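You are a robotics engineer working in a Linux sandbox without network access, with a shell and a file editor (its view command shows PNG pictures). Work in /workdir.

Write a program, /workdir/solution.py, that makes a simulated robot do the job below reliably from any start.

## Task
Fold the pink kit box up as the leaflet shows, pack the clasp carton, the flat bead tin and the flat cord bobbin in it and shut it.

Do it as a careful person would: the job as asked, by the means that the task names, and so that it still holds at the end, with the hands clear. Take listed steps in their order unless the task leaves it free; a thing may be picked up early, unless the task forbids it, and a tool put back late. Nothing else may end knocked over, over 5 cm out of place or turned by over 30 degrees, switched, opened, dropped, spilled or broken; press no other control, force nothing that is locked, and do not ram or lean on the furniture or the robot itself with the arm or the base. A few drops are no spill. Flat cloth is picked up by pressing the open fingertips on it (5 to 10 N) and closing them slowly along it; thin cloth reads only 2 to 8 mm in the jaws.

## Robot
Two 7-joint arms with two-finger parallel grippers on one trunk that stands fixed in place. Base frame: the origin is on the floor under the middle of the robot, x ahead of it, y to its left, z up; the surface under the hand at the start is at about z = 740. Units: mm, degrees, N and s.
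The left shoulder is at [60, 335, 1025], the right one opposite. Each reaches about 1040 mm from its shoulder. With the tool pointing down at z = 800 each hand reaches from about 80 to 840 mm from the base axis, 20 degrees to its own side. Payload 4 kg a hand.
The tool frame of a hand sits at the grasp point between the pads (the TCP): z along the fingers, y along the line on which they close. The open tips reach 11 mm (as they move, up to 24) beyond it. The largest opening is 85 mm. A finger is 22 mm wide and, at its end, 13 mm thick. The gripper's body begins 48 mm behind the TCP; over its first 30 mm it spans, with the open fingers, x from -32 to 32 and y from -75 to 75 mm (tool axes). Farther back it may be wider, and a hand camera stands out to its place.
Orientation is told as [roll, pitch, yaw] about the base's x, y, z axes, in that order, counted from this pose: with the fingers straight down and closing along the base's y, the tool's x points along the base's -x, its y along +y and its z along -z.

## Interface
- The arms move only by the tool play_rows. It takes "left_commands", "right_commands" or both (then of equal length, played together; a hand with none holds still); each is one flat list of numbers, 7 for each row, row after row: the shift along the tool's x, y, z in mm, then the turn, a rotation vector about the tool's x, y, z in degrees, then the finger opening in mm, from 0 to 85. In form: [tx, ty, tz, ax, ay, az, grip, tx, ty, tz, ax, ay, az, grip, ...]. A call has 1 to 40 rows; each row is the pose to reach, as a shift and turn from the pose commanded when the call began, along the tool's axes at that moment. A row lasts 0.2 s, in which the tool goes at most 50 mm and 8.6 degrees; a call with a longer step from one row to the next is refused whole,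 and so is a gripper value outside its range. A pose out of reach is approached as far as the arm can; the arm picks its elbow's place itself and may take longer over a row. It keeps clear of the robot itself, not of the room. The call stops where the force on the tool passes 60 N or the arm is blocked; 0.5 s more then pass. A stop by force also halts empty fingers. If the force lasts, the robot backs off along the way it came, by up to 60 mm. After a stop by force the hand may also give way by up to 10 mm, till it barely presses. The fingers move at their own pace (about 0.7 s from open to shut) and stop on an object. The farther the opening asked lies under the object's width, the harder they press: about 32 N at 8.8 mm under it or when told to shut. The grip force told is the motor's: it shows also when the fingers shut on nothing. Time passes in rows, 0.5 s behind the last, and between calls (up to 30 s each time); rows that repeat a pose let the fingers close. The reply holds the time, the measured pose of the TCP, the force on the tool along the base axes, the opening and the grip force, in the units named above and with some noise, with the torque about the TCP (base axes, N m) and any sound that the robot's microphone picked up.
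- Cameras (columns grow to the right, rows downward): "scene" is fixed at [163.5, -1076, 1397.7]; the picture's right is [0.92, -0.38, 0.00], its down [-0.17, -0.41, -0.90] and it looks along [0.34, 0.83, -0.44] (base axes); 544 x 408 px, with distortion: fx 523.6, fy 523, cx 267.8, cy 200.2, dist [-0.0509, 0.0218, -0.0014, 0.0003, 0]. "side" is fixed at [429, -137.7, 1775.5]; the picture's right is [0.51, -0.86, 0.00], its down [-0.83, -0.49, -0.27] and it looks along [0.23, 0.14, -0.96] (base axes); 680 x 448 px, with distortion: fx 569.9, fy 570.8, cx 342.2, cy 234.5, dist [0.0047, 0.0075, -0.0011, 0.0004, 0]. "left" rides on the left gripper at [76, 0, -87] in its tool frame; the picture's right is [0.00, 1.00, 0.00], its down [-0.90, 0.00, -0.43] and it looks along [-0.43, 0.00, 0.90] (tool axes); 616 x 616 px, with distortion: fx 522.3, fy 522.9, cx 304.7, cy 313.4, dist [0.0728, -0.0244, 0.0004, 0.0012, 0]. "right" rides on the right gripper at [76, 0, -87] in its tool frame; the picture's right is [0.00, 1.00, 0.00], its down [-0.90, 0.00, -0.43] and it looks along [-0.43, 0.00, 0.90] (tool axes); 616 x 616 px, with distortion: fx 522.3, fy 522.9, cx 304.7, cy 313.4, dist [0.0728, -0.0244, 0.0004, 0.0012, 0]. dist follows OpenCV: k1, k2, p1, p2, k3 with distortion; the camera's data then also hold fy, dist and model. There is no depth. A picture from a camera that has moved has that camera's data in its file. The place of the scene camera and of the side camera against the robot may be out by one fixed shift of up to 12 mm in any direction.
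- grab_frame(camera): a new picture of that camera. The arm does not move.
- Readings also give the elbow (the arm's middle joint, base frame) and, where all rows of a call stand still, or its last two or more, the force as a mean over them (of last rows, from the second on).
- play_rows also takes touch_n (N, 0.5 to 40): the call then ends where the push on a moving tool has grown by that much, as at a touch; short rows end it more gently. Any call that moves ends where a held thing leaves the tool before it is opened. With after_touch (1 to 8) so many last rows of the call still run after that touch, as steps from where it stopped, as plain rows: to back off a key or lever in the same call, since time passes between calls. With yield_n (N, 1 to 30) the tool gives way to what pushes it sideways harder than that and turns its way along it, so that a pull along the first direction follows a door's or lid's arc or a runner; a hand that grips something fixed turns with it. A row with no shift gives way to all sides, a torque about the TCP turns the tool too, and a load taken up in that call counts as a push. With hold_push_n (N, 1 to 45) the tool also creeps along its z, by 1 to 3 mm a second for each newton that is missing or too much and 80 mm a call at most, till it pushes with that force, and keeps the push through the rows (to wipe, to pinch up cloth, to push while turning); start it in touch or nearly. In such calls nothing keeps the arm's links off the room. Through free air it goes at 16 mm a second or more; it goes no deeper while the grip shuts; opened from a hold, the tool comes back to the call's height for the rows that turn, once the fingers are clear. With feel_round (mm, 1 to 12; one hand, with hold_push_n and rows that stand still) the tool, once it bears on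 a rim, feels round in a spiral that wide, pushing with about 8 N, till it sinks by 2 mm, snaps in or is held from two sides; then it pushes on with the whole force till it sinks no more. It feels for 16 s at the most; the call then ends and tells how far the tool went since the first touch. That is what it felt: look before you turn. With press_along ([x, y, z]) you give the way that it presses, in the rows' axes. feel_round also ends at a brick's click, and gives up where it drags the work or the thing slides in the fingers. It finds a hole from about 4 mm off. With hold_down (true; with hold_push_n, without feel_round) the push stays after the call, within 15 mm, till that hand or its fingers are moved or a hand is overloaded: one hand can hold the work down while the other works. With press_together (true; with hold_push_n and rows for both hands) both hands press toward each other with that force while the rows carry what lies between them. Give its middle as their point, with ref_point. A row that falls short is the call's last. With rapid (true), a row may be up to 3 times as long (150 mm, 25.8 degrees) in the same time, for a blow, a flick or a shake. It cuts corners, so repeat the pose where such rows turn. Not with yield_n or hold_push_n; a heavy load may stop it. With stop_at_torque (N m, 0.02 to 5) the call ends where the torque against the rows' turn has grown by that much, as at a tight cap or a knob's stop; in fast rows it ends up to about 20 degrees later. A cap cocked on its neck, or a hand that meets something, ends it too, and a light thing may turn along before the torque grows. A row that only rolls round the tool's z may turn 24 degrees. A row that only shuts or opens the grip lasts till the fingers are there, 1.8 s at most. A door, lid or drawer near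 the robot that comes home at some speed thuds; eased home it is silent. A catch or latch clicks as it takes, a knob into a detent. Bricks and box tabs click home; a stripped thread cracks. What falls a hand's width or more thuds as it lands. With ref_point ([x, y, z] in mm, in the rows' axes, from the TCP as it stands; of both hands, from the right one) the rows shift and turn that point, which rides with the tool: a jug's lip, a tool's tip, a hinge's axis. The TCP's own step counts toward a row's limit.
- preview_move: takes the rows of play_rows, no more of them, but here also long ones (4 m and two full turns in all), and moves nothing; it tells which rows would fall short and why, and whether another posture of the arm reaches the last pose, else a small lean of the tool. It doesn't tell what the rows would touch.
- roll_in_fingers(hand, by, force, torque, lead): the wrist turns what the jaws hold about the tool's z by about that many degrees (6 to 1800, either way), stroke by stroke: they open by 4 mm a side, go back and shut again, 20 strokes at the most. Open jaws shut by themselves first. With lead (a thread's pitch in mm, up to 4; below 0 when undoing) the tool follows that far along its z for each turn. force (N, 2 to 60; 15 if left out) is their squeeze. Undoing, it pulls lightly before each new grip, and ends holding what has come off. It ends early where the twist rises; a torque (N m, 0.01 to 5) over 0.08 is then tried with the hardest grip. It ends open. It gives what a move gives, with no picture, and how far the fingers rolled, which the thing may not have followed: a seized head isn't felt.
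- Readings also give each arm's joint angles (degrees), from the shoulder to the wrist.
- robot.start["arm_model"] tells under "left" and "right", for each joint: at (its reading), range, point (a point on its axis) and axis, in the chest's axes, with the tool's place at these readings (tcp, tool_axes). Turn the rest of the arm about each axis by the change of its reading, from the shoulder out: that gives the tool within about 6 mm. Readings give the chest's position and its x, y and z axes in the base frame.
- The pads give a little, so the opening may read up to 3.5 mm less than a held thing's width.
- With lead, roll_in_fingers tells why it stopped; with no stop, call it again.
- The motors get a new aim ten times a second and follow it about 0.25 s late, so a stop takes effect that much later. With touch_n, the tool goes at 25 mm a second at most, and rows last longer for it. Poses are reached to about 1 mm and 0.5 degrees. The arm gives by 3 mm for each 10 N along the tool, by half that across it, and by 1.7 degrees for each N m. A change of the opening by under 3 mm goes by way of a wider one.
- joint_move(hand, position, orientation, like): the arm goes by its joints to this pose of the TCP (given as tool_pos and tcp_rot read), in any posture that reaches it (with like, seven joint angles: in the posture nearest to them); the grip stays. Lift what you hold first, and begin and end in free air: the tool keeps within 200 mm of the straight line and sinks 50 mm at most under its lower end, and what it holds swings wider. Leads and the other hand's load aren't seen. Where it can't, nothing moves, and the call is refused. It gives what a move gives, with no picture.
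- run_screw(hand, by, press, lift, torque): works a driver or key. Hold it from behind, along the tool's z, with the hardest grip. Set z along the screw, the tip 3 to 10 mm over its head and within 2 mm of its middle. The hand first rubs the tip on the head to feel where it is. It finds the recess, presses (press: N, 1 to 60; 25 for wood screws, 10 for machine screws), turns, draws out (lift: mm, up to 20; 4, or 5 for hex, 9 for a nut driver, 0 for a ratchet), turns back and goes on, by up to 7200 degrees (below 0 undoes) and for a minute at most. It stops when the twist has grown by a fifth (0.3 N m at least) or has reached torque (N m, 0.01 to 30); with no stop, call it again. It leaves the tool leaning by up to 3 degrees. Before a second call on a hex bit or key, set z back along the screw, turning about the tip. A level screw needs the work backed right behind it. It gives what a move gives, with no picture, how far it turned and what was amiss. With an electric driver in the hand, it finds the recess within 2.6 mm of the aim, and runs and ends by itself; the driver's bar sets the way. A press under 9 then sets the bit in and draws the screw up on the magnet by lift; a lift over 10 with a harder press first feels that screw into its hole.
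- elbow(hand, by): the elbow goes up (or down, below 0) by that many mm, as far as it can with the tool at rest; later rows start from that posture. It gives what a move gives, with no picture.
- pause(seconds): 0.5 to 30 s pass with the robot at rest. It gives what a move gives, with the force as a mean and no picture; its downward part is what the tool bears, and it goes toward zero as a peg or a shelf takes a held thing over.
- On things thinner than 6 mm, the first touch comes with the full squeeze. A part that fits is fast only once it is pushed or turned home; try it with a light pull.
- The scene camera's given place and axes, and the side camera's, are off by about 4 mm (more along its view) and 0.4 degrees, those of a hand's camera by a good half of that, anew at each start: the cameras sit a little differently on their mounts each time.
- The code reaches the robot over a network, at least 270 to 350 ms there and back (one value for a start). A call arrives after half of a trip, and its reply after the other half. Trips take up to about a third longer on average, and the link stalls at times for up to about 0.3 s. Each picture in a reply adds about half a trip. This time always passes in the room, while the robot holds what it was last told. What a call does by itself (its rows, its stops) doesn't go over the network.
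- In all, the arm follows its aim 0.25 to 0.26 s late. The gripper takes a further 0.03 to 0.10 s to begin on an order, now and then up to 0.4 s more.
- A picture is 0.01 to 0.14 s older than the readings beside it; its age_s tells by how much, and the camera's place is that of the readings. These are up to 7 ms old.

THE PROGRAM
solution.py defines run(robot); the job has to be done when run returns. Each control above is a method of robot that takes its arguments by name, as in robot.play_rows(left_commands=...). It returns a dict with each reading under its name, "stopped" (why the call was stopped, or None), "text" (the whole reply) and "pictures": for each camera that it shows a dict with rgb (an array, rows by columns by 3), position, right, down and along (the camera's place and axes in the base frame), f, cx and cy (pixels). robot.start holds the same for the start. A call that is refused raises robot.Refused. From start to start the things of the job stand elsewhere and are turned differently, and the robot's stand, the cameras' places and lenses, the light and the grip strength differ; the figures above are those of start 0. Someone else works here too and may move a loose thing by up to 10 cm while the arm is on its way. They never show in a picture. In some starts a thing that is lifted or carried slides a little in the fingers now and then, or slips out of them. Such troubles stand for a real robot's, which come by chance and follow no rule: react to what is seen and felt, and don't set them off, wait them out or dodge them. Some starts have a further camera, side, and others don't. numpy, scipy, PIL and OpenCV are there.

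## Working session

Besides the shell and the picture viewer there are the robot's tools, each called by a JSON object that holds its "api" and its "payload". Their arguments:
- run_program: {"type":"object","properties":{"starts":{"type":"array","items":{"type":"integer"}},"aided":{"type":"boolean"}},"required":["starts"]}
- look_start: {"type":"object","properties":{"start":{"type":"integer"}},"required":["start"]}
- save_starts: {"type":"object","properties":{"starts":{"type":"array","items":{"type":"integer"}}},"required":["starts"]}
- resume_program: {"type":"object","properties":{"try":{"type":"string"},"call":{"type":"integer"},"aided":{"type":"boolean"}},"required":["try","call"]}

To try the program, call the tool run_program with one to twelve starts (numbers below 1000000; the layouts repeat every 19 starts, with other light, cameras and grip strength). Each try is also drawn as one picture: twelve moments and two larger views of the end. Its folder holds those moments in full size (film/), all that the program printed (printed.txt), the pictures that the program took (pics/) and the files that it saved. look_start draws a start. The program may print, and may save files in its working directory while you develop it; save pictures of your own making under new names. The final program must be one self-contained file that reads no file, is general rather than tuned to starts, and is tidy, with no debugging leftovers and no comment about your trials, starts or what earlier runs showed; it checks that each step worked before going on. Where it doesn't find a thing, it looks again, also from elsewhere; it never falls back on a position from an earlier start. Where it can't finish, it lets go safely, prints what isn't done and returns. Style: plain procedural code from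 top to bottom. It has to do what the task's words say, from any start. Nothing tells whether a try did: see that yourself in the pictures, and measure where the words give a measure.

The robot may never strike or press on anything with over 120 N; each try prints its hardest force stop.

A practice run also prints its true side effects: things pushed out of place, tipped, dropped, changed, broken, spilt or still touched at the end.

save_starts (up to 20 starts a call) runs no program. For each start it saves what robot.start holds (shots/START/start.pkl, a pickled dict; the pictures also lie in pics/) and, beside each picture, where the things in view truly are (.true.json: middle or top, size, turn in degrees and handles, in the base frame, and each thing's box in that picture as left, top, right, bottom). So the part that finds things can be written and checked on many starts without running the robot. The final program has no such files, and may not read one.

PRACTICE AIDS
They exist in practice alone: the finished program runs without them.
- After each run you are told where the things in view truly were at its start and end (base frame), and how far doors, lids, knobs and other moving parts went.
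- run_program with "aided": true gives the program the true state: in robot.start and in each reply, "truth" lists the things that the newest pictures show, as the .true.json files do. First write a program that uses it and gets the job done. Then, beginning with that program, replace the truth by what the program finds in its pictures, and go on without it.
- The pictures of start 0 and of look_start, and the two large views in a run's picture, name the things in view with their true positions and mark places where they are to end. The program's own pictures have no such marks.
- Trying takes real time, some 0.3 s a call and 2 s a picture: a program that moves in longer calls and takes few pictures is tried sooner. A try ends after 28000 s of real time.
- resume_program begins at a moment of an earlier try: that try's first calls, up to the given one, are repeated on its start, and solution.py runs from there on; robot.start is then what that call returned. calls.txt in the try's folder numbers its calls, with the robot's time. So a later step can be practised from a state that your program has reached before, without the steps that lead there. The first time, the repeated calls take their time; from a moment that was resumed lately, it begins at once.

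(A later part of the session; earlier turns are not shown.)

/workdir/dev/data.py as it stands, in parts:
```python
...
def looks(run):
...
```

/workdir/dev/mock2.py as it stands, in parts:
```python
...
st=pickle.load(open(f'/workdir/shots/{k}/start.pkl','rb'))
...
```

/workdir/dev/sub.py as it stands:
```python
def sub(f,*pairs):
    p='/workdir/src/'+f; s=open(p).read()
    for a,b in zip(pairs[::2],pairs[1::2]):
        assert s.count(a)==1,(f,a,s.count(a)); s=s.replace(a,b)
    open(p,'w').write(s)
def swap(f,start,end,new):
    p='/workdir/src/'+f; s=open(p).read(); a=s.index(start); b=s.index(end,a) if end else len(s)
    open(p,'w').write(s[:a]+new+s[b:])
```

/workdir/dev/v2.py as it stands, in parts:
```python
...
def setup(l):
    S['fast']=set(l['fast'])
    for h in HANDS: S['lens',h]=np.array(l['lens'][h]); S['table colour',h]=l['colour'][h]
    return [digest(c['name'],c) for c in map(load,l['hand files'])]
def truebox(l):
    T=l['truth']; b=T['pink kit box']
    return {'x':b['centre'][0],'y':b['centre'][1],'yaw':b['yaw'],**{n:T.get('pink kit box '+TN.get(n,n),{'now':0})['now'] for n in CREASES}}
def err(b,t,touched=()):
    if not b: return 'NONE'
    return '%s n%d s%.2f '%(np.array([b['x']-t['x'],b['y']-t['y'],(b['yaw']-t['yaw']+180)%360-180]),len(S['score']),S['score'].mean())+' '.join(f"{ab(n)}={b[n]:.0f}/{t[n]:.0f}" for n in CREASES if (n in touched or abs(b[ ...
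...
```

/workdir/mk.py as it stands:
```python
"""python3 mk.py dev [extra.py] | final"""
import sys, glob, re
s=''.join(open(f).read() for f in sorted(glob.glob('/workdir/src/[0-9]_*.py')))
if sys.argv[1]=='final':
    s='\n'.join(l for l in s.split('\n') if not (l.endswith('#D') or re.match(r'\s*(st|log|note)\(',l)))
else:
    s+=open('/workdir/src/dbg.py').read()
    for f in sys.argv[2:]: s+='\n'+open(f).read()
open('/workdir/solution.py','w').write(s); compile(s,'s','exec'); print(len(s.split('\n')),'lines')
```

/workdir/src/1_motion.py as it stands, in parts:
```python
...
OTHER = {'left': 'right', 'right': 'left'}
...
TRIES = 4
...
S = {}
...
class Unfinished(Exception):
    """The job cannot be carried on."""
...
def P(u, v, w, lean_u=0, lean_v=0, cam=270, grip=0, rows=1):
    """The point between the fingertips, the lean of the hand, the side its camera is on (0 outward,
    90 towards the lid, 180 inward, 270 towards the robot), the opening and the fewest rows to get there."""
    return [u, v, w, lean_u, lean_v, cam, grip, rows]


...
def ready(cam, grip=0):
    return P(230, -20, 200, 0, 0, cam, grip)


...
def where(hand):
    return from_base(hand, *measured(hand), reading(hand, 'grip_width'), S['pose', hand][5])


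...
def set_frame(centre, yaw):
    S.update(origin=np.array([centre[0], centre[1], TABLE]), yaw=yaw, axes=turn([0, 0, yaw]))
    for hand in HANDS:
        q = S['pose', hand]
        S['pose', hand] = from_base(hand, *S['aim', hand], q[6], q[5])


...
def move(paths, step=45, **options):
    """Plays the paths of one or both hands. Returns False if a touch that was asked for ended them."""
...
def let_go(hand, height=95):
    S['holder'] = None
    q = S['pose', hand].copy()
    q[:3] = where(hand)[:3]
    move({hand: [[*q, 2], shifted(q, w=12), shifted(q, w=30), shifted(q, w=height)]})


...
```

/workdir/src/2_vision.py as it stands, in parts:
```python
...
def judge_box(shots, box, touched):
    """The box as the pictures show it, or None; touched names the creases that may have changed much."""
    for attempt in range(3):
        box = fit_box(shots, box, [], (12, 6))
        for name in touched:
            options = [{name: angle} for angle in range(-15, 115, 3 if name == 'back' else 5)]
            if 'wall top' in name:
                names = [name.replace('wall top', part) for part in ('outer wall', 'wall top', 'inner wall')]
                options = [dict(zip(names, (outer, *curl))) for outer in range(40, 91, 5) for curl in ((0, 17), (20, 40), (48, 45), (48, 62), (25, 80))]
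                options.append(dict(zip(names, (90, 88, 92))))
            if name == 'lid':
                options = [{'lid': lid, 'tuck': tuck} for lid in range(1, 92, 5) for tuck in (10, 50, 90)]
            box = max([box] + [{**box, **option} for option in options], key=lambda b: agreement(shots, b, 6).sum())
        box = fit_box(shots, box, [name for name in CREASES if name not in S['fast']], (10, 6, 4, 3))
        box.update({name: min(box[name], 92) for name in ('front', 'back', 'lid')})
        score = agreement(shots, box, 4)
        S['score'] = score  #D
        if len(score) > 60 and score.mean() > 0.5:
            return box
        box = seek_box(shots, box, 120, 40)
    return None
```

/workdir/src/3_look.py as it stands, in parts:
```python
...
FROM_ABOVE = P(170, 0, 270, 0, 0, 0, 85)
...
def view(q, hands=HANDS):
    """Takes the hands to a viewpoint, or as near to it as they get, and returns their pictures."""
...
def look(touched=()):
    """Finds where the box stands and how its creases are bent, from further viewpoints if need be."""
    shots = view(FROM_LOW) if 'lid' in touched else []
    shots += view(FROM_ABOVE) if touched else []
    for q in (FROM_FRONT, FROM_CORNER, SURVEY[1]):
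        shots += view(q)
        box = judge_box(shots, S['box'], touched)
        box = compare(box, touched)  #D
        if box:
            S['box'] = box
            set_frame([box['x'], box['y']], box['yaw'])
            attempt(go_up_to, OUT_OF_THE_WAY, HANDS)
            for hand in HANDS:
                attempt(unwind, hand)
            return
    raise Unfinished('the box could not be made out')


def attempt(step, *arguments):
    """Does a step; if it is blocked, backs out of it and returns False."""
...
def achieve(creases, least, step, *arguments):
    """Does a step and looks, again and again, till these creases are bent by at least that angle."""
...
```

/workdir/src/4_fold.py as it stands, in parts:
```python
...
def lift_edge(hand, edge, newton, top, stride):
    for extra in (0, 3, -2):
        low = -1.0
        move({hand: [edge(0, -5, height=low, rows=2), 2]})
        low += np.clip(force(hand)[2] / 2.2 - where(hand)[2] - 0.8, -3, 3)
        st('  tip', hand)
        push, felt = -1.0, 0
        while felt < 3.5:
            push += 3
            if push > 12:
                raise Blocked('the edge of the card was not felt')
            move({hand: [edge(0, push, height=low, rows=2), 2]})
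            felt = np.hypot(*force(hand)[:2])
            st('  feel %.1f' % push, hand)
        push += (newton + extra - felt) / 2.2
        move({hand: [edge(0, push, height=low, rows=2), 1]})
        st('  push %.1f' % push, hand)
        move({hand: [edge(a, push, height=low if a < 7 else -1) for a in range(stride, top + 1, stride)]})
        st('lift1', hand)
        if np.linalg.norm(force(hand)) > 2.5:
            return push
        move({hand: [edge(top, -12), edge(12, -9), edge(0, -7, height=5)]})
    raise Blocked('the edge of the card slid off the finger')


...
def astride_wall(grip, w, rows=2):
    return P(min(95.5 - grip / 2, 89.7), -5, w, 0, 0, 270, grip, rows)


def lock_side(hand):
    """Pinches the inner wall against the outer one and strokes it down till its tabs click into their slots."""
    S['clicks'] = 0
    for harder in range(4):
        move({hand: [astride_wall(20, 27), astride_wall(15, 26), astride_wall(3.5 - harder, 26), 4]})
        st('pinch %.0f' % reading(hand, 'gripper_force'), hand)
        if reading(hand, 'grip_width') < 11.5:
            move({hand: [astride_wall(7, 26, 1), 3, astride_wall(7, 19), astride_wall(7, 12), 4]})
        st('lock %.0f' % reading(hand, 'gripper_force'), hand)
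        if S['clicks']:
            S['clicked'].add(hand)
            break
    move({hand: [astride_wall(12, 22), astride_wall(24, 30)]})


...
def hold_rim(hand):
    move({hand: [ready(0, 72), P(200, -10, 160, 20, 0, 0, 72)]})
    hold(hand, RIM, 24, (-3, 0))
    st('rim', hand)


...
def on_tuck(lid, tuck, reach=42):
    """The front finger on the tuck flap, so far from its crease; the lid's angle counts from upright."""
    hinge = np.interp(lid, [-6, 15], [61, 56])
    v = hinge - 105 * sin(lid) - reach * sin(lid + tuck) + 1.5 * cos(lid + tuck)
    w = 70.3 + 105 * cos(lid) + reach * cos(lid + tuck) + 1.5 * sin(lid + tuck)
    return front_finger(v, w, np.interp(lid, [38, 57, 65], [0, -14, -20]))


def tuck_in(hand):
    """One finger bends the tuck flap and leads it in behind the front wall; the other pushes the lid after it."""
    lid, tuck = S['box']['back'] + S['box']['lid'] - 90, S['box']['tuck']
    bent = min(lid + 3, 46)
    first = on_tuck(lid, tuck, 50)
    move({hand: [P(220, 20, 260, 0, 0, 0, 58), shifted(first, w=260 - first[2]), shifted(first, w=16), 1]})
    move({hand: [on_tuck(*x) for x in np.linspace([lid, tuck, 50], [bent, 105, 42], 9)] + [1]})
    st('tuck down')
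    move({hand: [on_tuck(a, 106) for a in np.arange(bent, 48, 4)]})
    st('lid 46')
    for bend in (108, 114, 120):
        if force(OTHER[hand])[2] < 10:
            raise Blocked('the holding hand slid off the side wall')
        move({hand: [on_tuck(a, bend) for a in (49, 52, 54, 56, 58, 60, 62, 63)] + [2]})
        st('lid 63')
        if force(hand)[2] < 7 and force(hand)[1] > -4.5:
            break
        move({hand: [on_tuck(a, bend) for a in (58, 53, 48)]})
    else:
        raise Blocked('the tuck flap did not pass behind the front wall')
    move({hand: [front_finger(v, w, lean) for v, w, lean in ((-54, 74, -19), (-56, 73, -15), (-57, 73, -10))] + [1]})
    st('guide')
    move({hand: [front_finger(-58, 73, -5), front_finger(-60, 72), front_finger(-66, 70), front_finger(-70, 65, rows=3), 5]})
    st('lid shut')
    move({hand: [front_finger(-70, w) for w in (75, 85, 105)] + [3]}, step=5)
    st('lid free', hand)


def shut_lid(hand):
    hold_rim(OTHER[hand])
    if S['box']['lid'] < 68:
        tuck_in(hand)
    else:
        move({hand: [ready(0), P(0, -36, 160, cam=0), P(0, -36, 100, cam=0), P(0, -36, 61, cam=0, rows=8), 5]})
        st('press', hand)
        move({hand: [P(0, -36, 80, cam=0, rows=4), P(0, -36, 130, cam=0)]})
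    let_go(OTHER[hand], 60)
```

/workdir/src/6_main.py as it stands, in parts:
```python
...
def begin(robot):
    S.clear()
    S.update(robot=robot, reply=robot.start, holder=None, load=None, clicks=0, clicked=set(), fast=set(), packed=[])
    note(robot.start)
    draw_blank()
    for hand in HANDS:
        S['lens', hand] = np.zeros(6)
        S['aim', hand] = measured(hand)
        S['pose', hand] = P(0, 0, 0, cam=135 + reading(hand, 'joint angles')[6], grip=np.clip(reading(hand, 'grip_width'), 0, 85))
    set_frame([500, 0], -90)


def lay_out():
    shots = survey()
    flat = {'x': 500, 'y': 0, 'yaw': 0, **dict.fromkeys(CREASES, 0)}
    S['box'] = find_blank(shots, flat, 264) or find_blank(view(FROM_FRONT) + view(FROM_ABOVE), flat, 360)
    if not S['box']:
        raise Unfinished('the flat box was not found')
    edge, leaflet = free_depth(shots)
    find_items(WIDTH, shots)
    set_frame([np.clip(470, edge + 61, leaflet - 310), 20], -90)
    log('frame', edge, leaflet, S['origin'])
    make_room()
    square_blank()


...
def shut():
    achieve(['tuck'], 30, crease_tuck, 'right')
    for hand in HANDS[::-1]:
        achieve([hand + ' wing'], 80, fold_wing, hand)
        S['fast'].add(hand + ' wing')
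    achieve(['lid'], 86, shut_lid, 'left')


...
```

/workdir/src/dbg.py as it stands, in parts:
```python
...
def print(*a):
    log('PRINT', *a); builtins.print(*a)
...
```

View /workdir/pics/m.png

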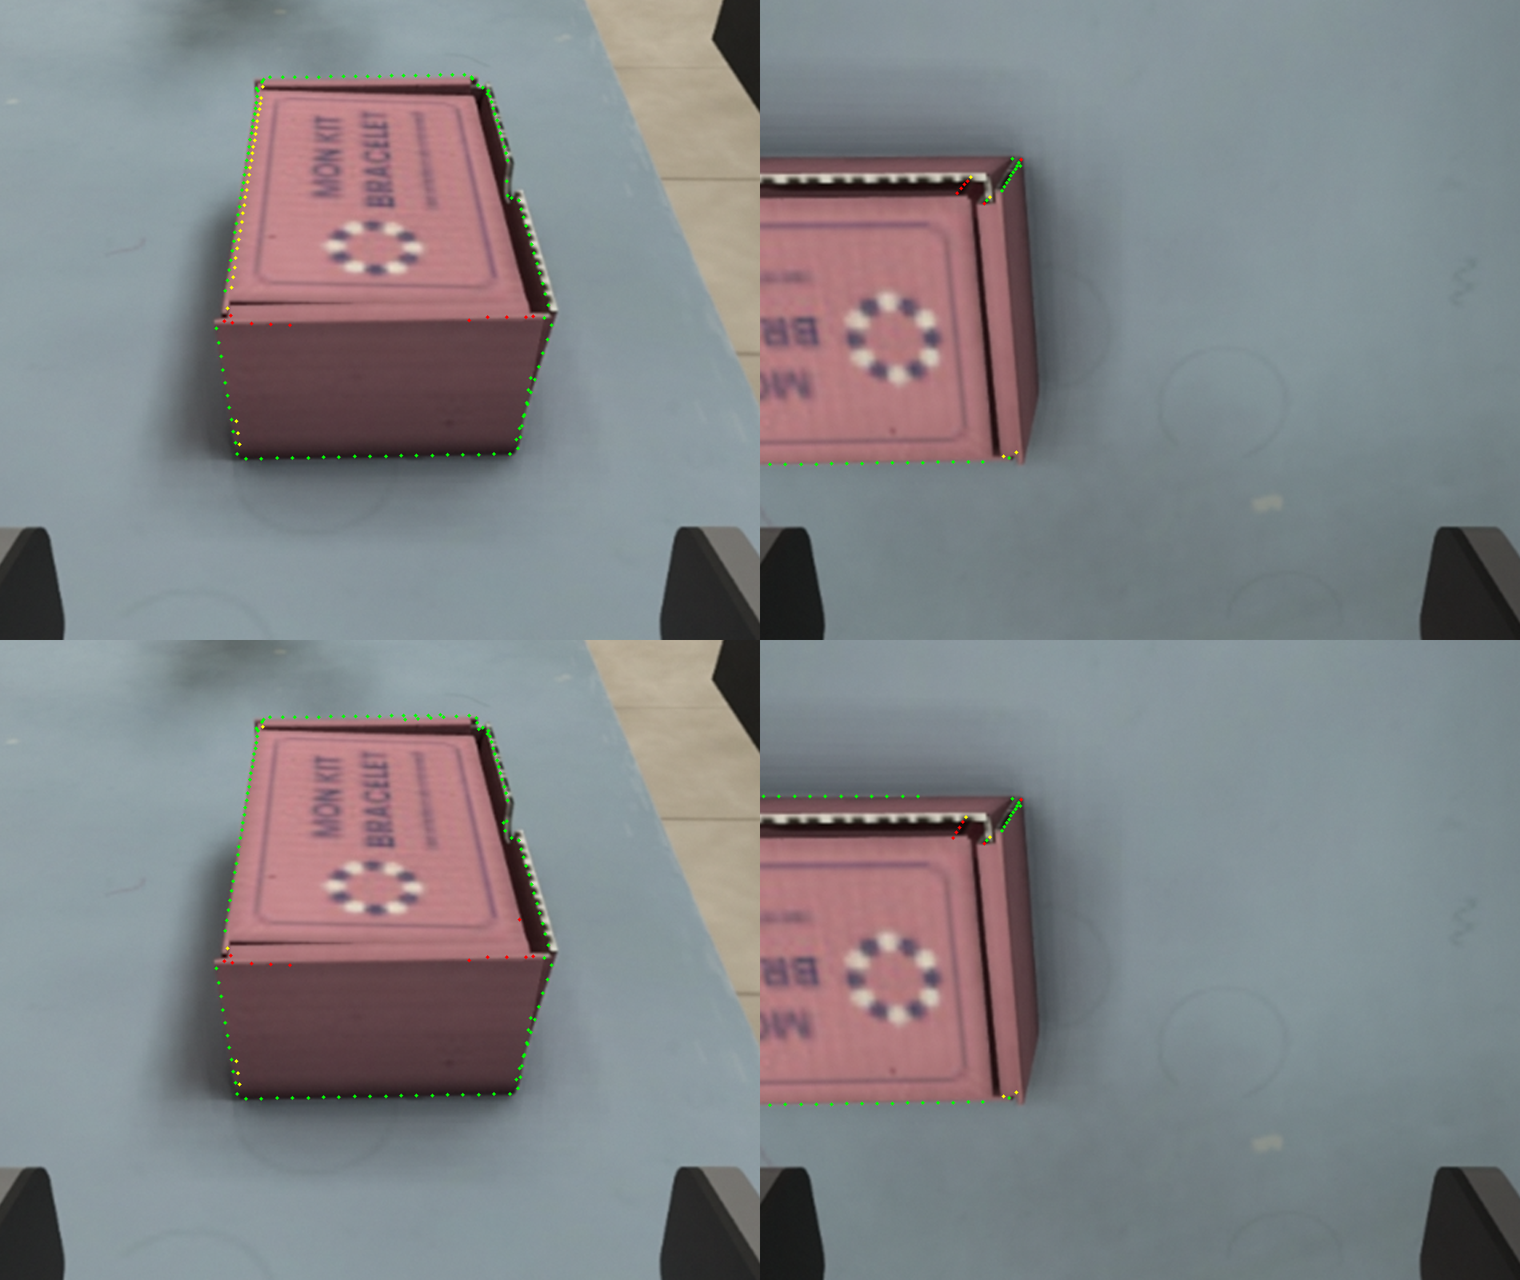

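```bash
cd /workdir && cat > /tmp/ed.py <<'E'
exec(open('/workdir/dev/sub.py').read())
sub('6_main.py',
"""    set_frame([np.clip(470, edge + 61, leaflet - 310), 20], -90)
""","""    # The blank juts out over the table's edge or lies well behind it, or the finger that lifts it would catch there.
    x = np.clip(470, edge + 61, edge + 102) if edge > 330 else np.clip(leaflet - 310, edge + 140, 470)
    set_frame([x, 20], -90)
""",
"fast=set(), packed=[])","fast={'tuck'}, packed=[])",
"""    achieve(['tuck'], 30, crease_tuck, 'right')
""","""    S['fast'].remove('tuck')
    achieve(['tuck'], 30, crease_tuck, 'right')
""",
"""    achieve(['lid'], 86, shut_lid, 'left')
""","""    achieve(['lid'], 70, tuck_in, 'left')
    for _ in range(TRIES):
        pressed = attempt(press_square, 'left')
        look(['lid'])
        if pressed and S['box']['back'] + S['box']['lid'] > 174:
            return
    raise Unfinished('the lid would not stay down')
""")
sub('2_vision.py',"options = [{name: angle} for angle in range(-15, 115, 3 if name == 'back' else 5)]",
"options = [{name: angle} for angle in (range(-15, 88, 3) if name in ('front', 'back') else range(-15, 115, 5))]",
"for lid in range(1, 92, 5) for tuck","for lid in range(1, 97, 5) for tuck",
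"        box.update({name: min(box[name], 92) for name in ('front', 'back', 'lid')})\n",
"        box.update({name: min(box[name], most) for name, most in (('front', 92), ('back', 92), ('lid', 97))})\n")
sub('3_look.py',"    shots += view(FROM_ABOVE) if touched else []\n","    shots += view(FROM_ABOVE)\n")
sub('4_fold.py',
"    for extra in (0, 3, -2):\n","    for extra, depth in ((0, 0.8), (3, 0), (-2, -0.4)):\n",
"where(hand)[2] - 0.8, -3, 3)","where(hand)[2] - depth, -3, 3)",
"    for harder in range(4):\n","    for harder in range(7):\n",
"astride_wall(3.5 - harder, 26)","astride_wall(max(3.5 - harder, 0), 26)",
"[61, 56])","[61, 58.5])",
"""    lid, tuck = S['box']['back']""","""    hold_rim(OTHER[hand])
    lid, tuck = S['box']['back']""")
swap('4_fold.py',"    st('lid free', hand)",None,'''    st('lid free', hand)
    let_go(OTHER[hand], 60)


def press_square(hand):
    """Presses the lid home and the front wall upright."""
    hold_rim(OTHER[hand])
    move({hand: [ready(0), P(0, -36, 160, cam=0), P(0, -36, 100, cam=0), P(0, -36, 61, cam=0, rows=8), 5]})
    st('press', hand)
    move({hand: [P(0, -36, 90, cam=0, rows=4), P(28, -82, 90, 0, -10, 0), 1, P(28, -82, 59, 0, -10, 0, rows=2), 1]})
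    move({hand: [P(28, -60, 59, 0, -10, 0, rows=8), 4]})
    st('front')
    move({hand: [P(28, -80, 59, 0, -10, 0, rows=3), P(28, -80, 130, 0, -10, 0)]})
    st('front free', hand)
    let_go(OTHER[hand], 60)
''')
E
python3 /tmp/ed.py && python3 mk.py dev && python3 dev/mock2.py 2 | tail -4; cat > /tmp/t7.py <<'E'
exec(open('/workdir/dev/v2.py').read())
for run in ('runs/048_start43','runs/048_start54','runs/048_start39'):
    L=[l for l in looks(run) if l['tag']=='look' and l['touched'] in (['front'],['back'],['lid'])]
    for l in L:
        sh=setup(l); t=truebox(l); b0=dict(l['before'])
        if l['touched']==['back']: b0['front']=84
        print('/'.join(l['touched']).ljust(8),err(judge_box(sh,b0,l['touched']),t,l['touched']+['back']))
E
python3 /tmp/t7.py
```

```text
1407 lines
  put flat cord bobbin [448.  37.]
Backing out: the tuck flap did not pass behind the front wall
Done: the box is folded, packed and shut.
2 ok 346 calls 92 pics 1029 s
front    [-0.8  1.  -0. ] n643 s0.90 f=84/84 b=-1/0
back     [-1.   1.1 -0.7] n582 s0.84 b=38/38
back     [-1.2  1.1 -0.7] n592 s0.76 b=85/86
lid      [-0.6  0.8  0.1] n775 s0.70 b=84/85 lid=97/96
front    [-0.7  1.  -0.5] n636 s0.90 f=84/84 b=-1/0
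back     [-0.1  0.8  0.3] n596 s0.88 b=39/39
back     [-0.2  0.8  0.2] n585 s0.75 b=85/86 t=6/1
lid      [-0.3  0.9 -0.4] n781 s0.71 b=86/85 lid=97/95
front    [ 0.  -1.2  0.5] n647 s0.90 f=85/85 b=-1/0
back     [ 0.9 -0.8  0.1] n574 s0.78 b=38/38
back     [ 0.2 -0.8  0.1] n585 s0.72 b=85/86
lid      [ 0.3 -0.4  0.5] n725 s0.71 b=91/85 lid=86/91
lid      [ 0.5 -0.2  0.6] n690 s0.73 b=91/91 lid=86/91
lid      [ 0.9 -0.7 -0.2] n796 s0.71 b=90/91 lid=97/92
```

```bash
cd /workdir && wc -l solution.py src/*.py
```

```text
  1406 solution.py
   262 src/1_motion.py
   292 src/2_vision.py
   111 src/3_look.py
   331 src/4_fold.py
   251 src/5_items.py
    92 src/6_main.py
    67 src/dbg.py
  2812 total
```

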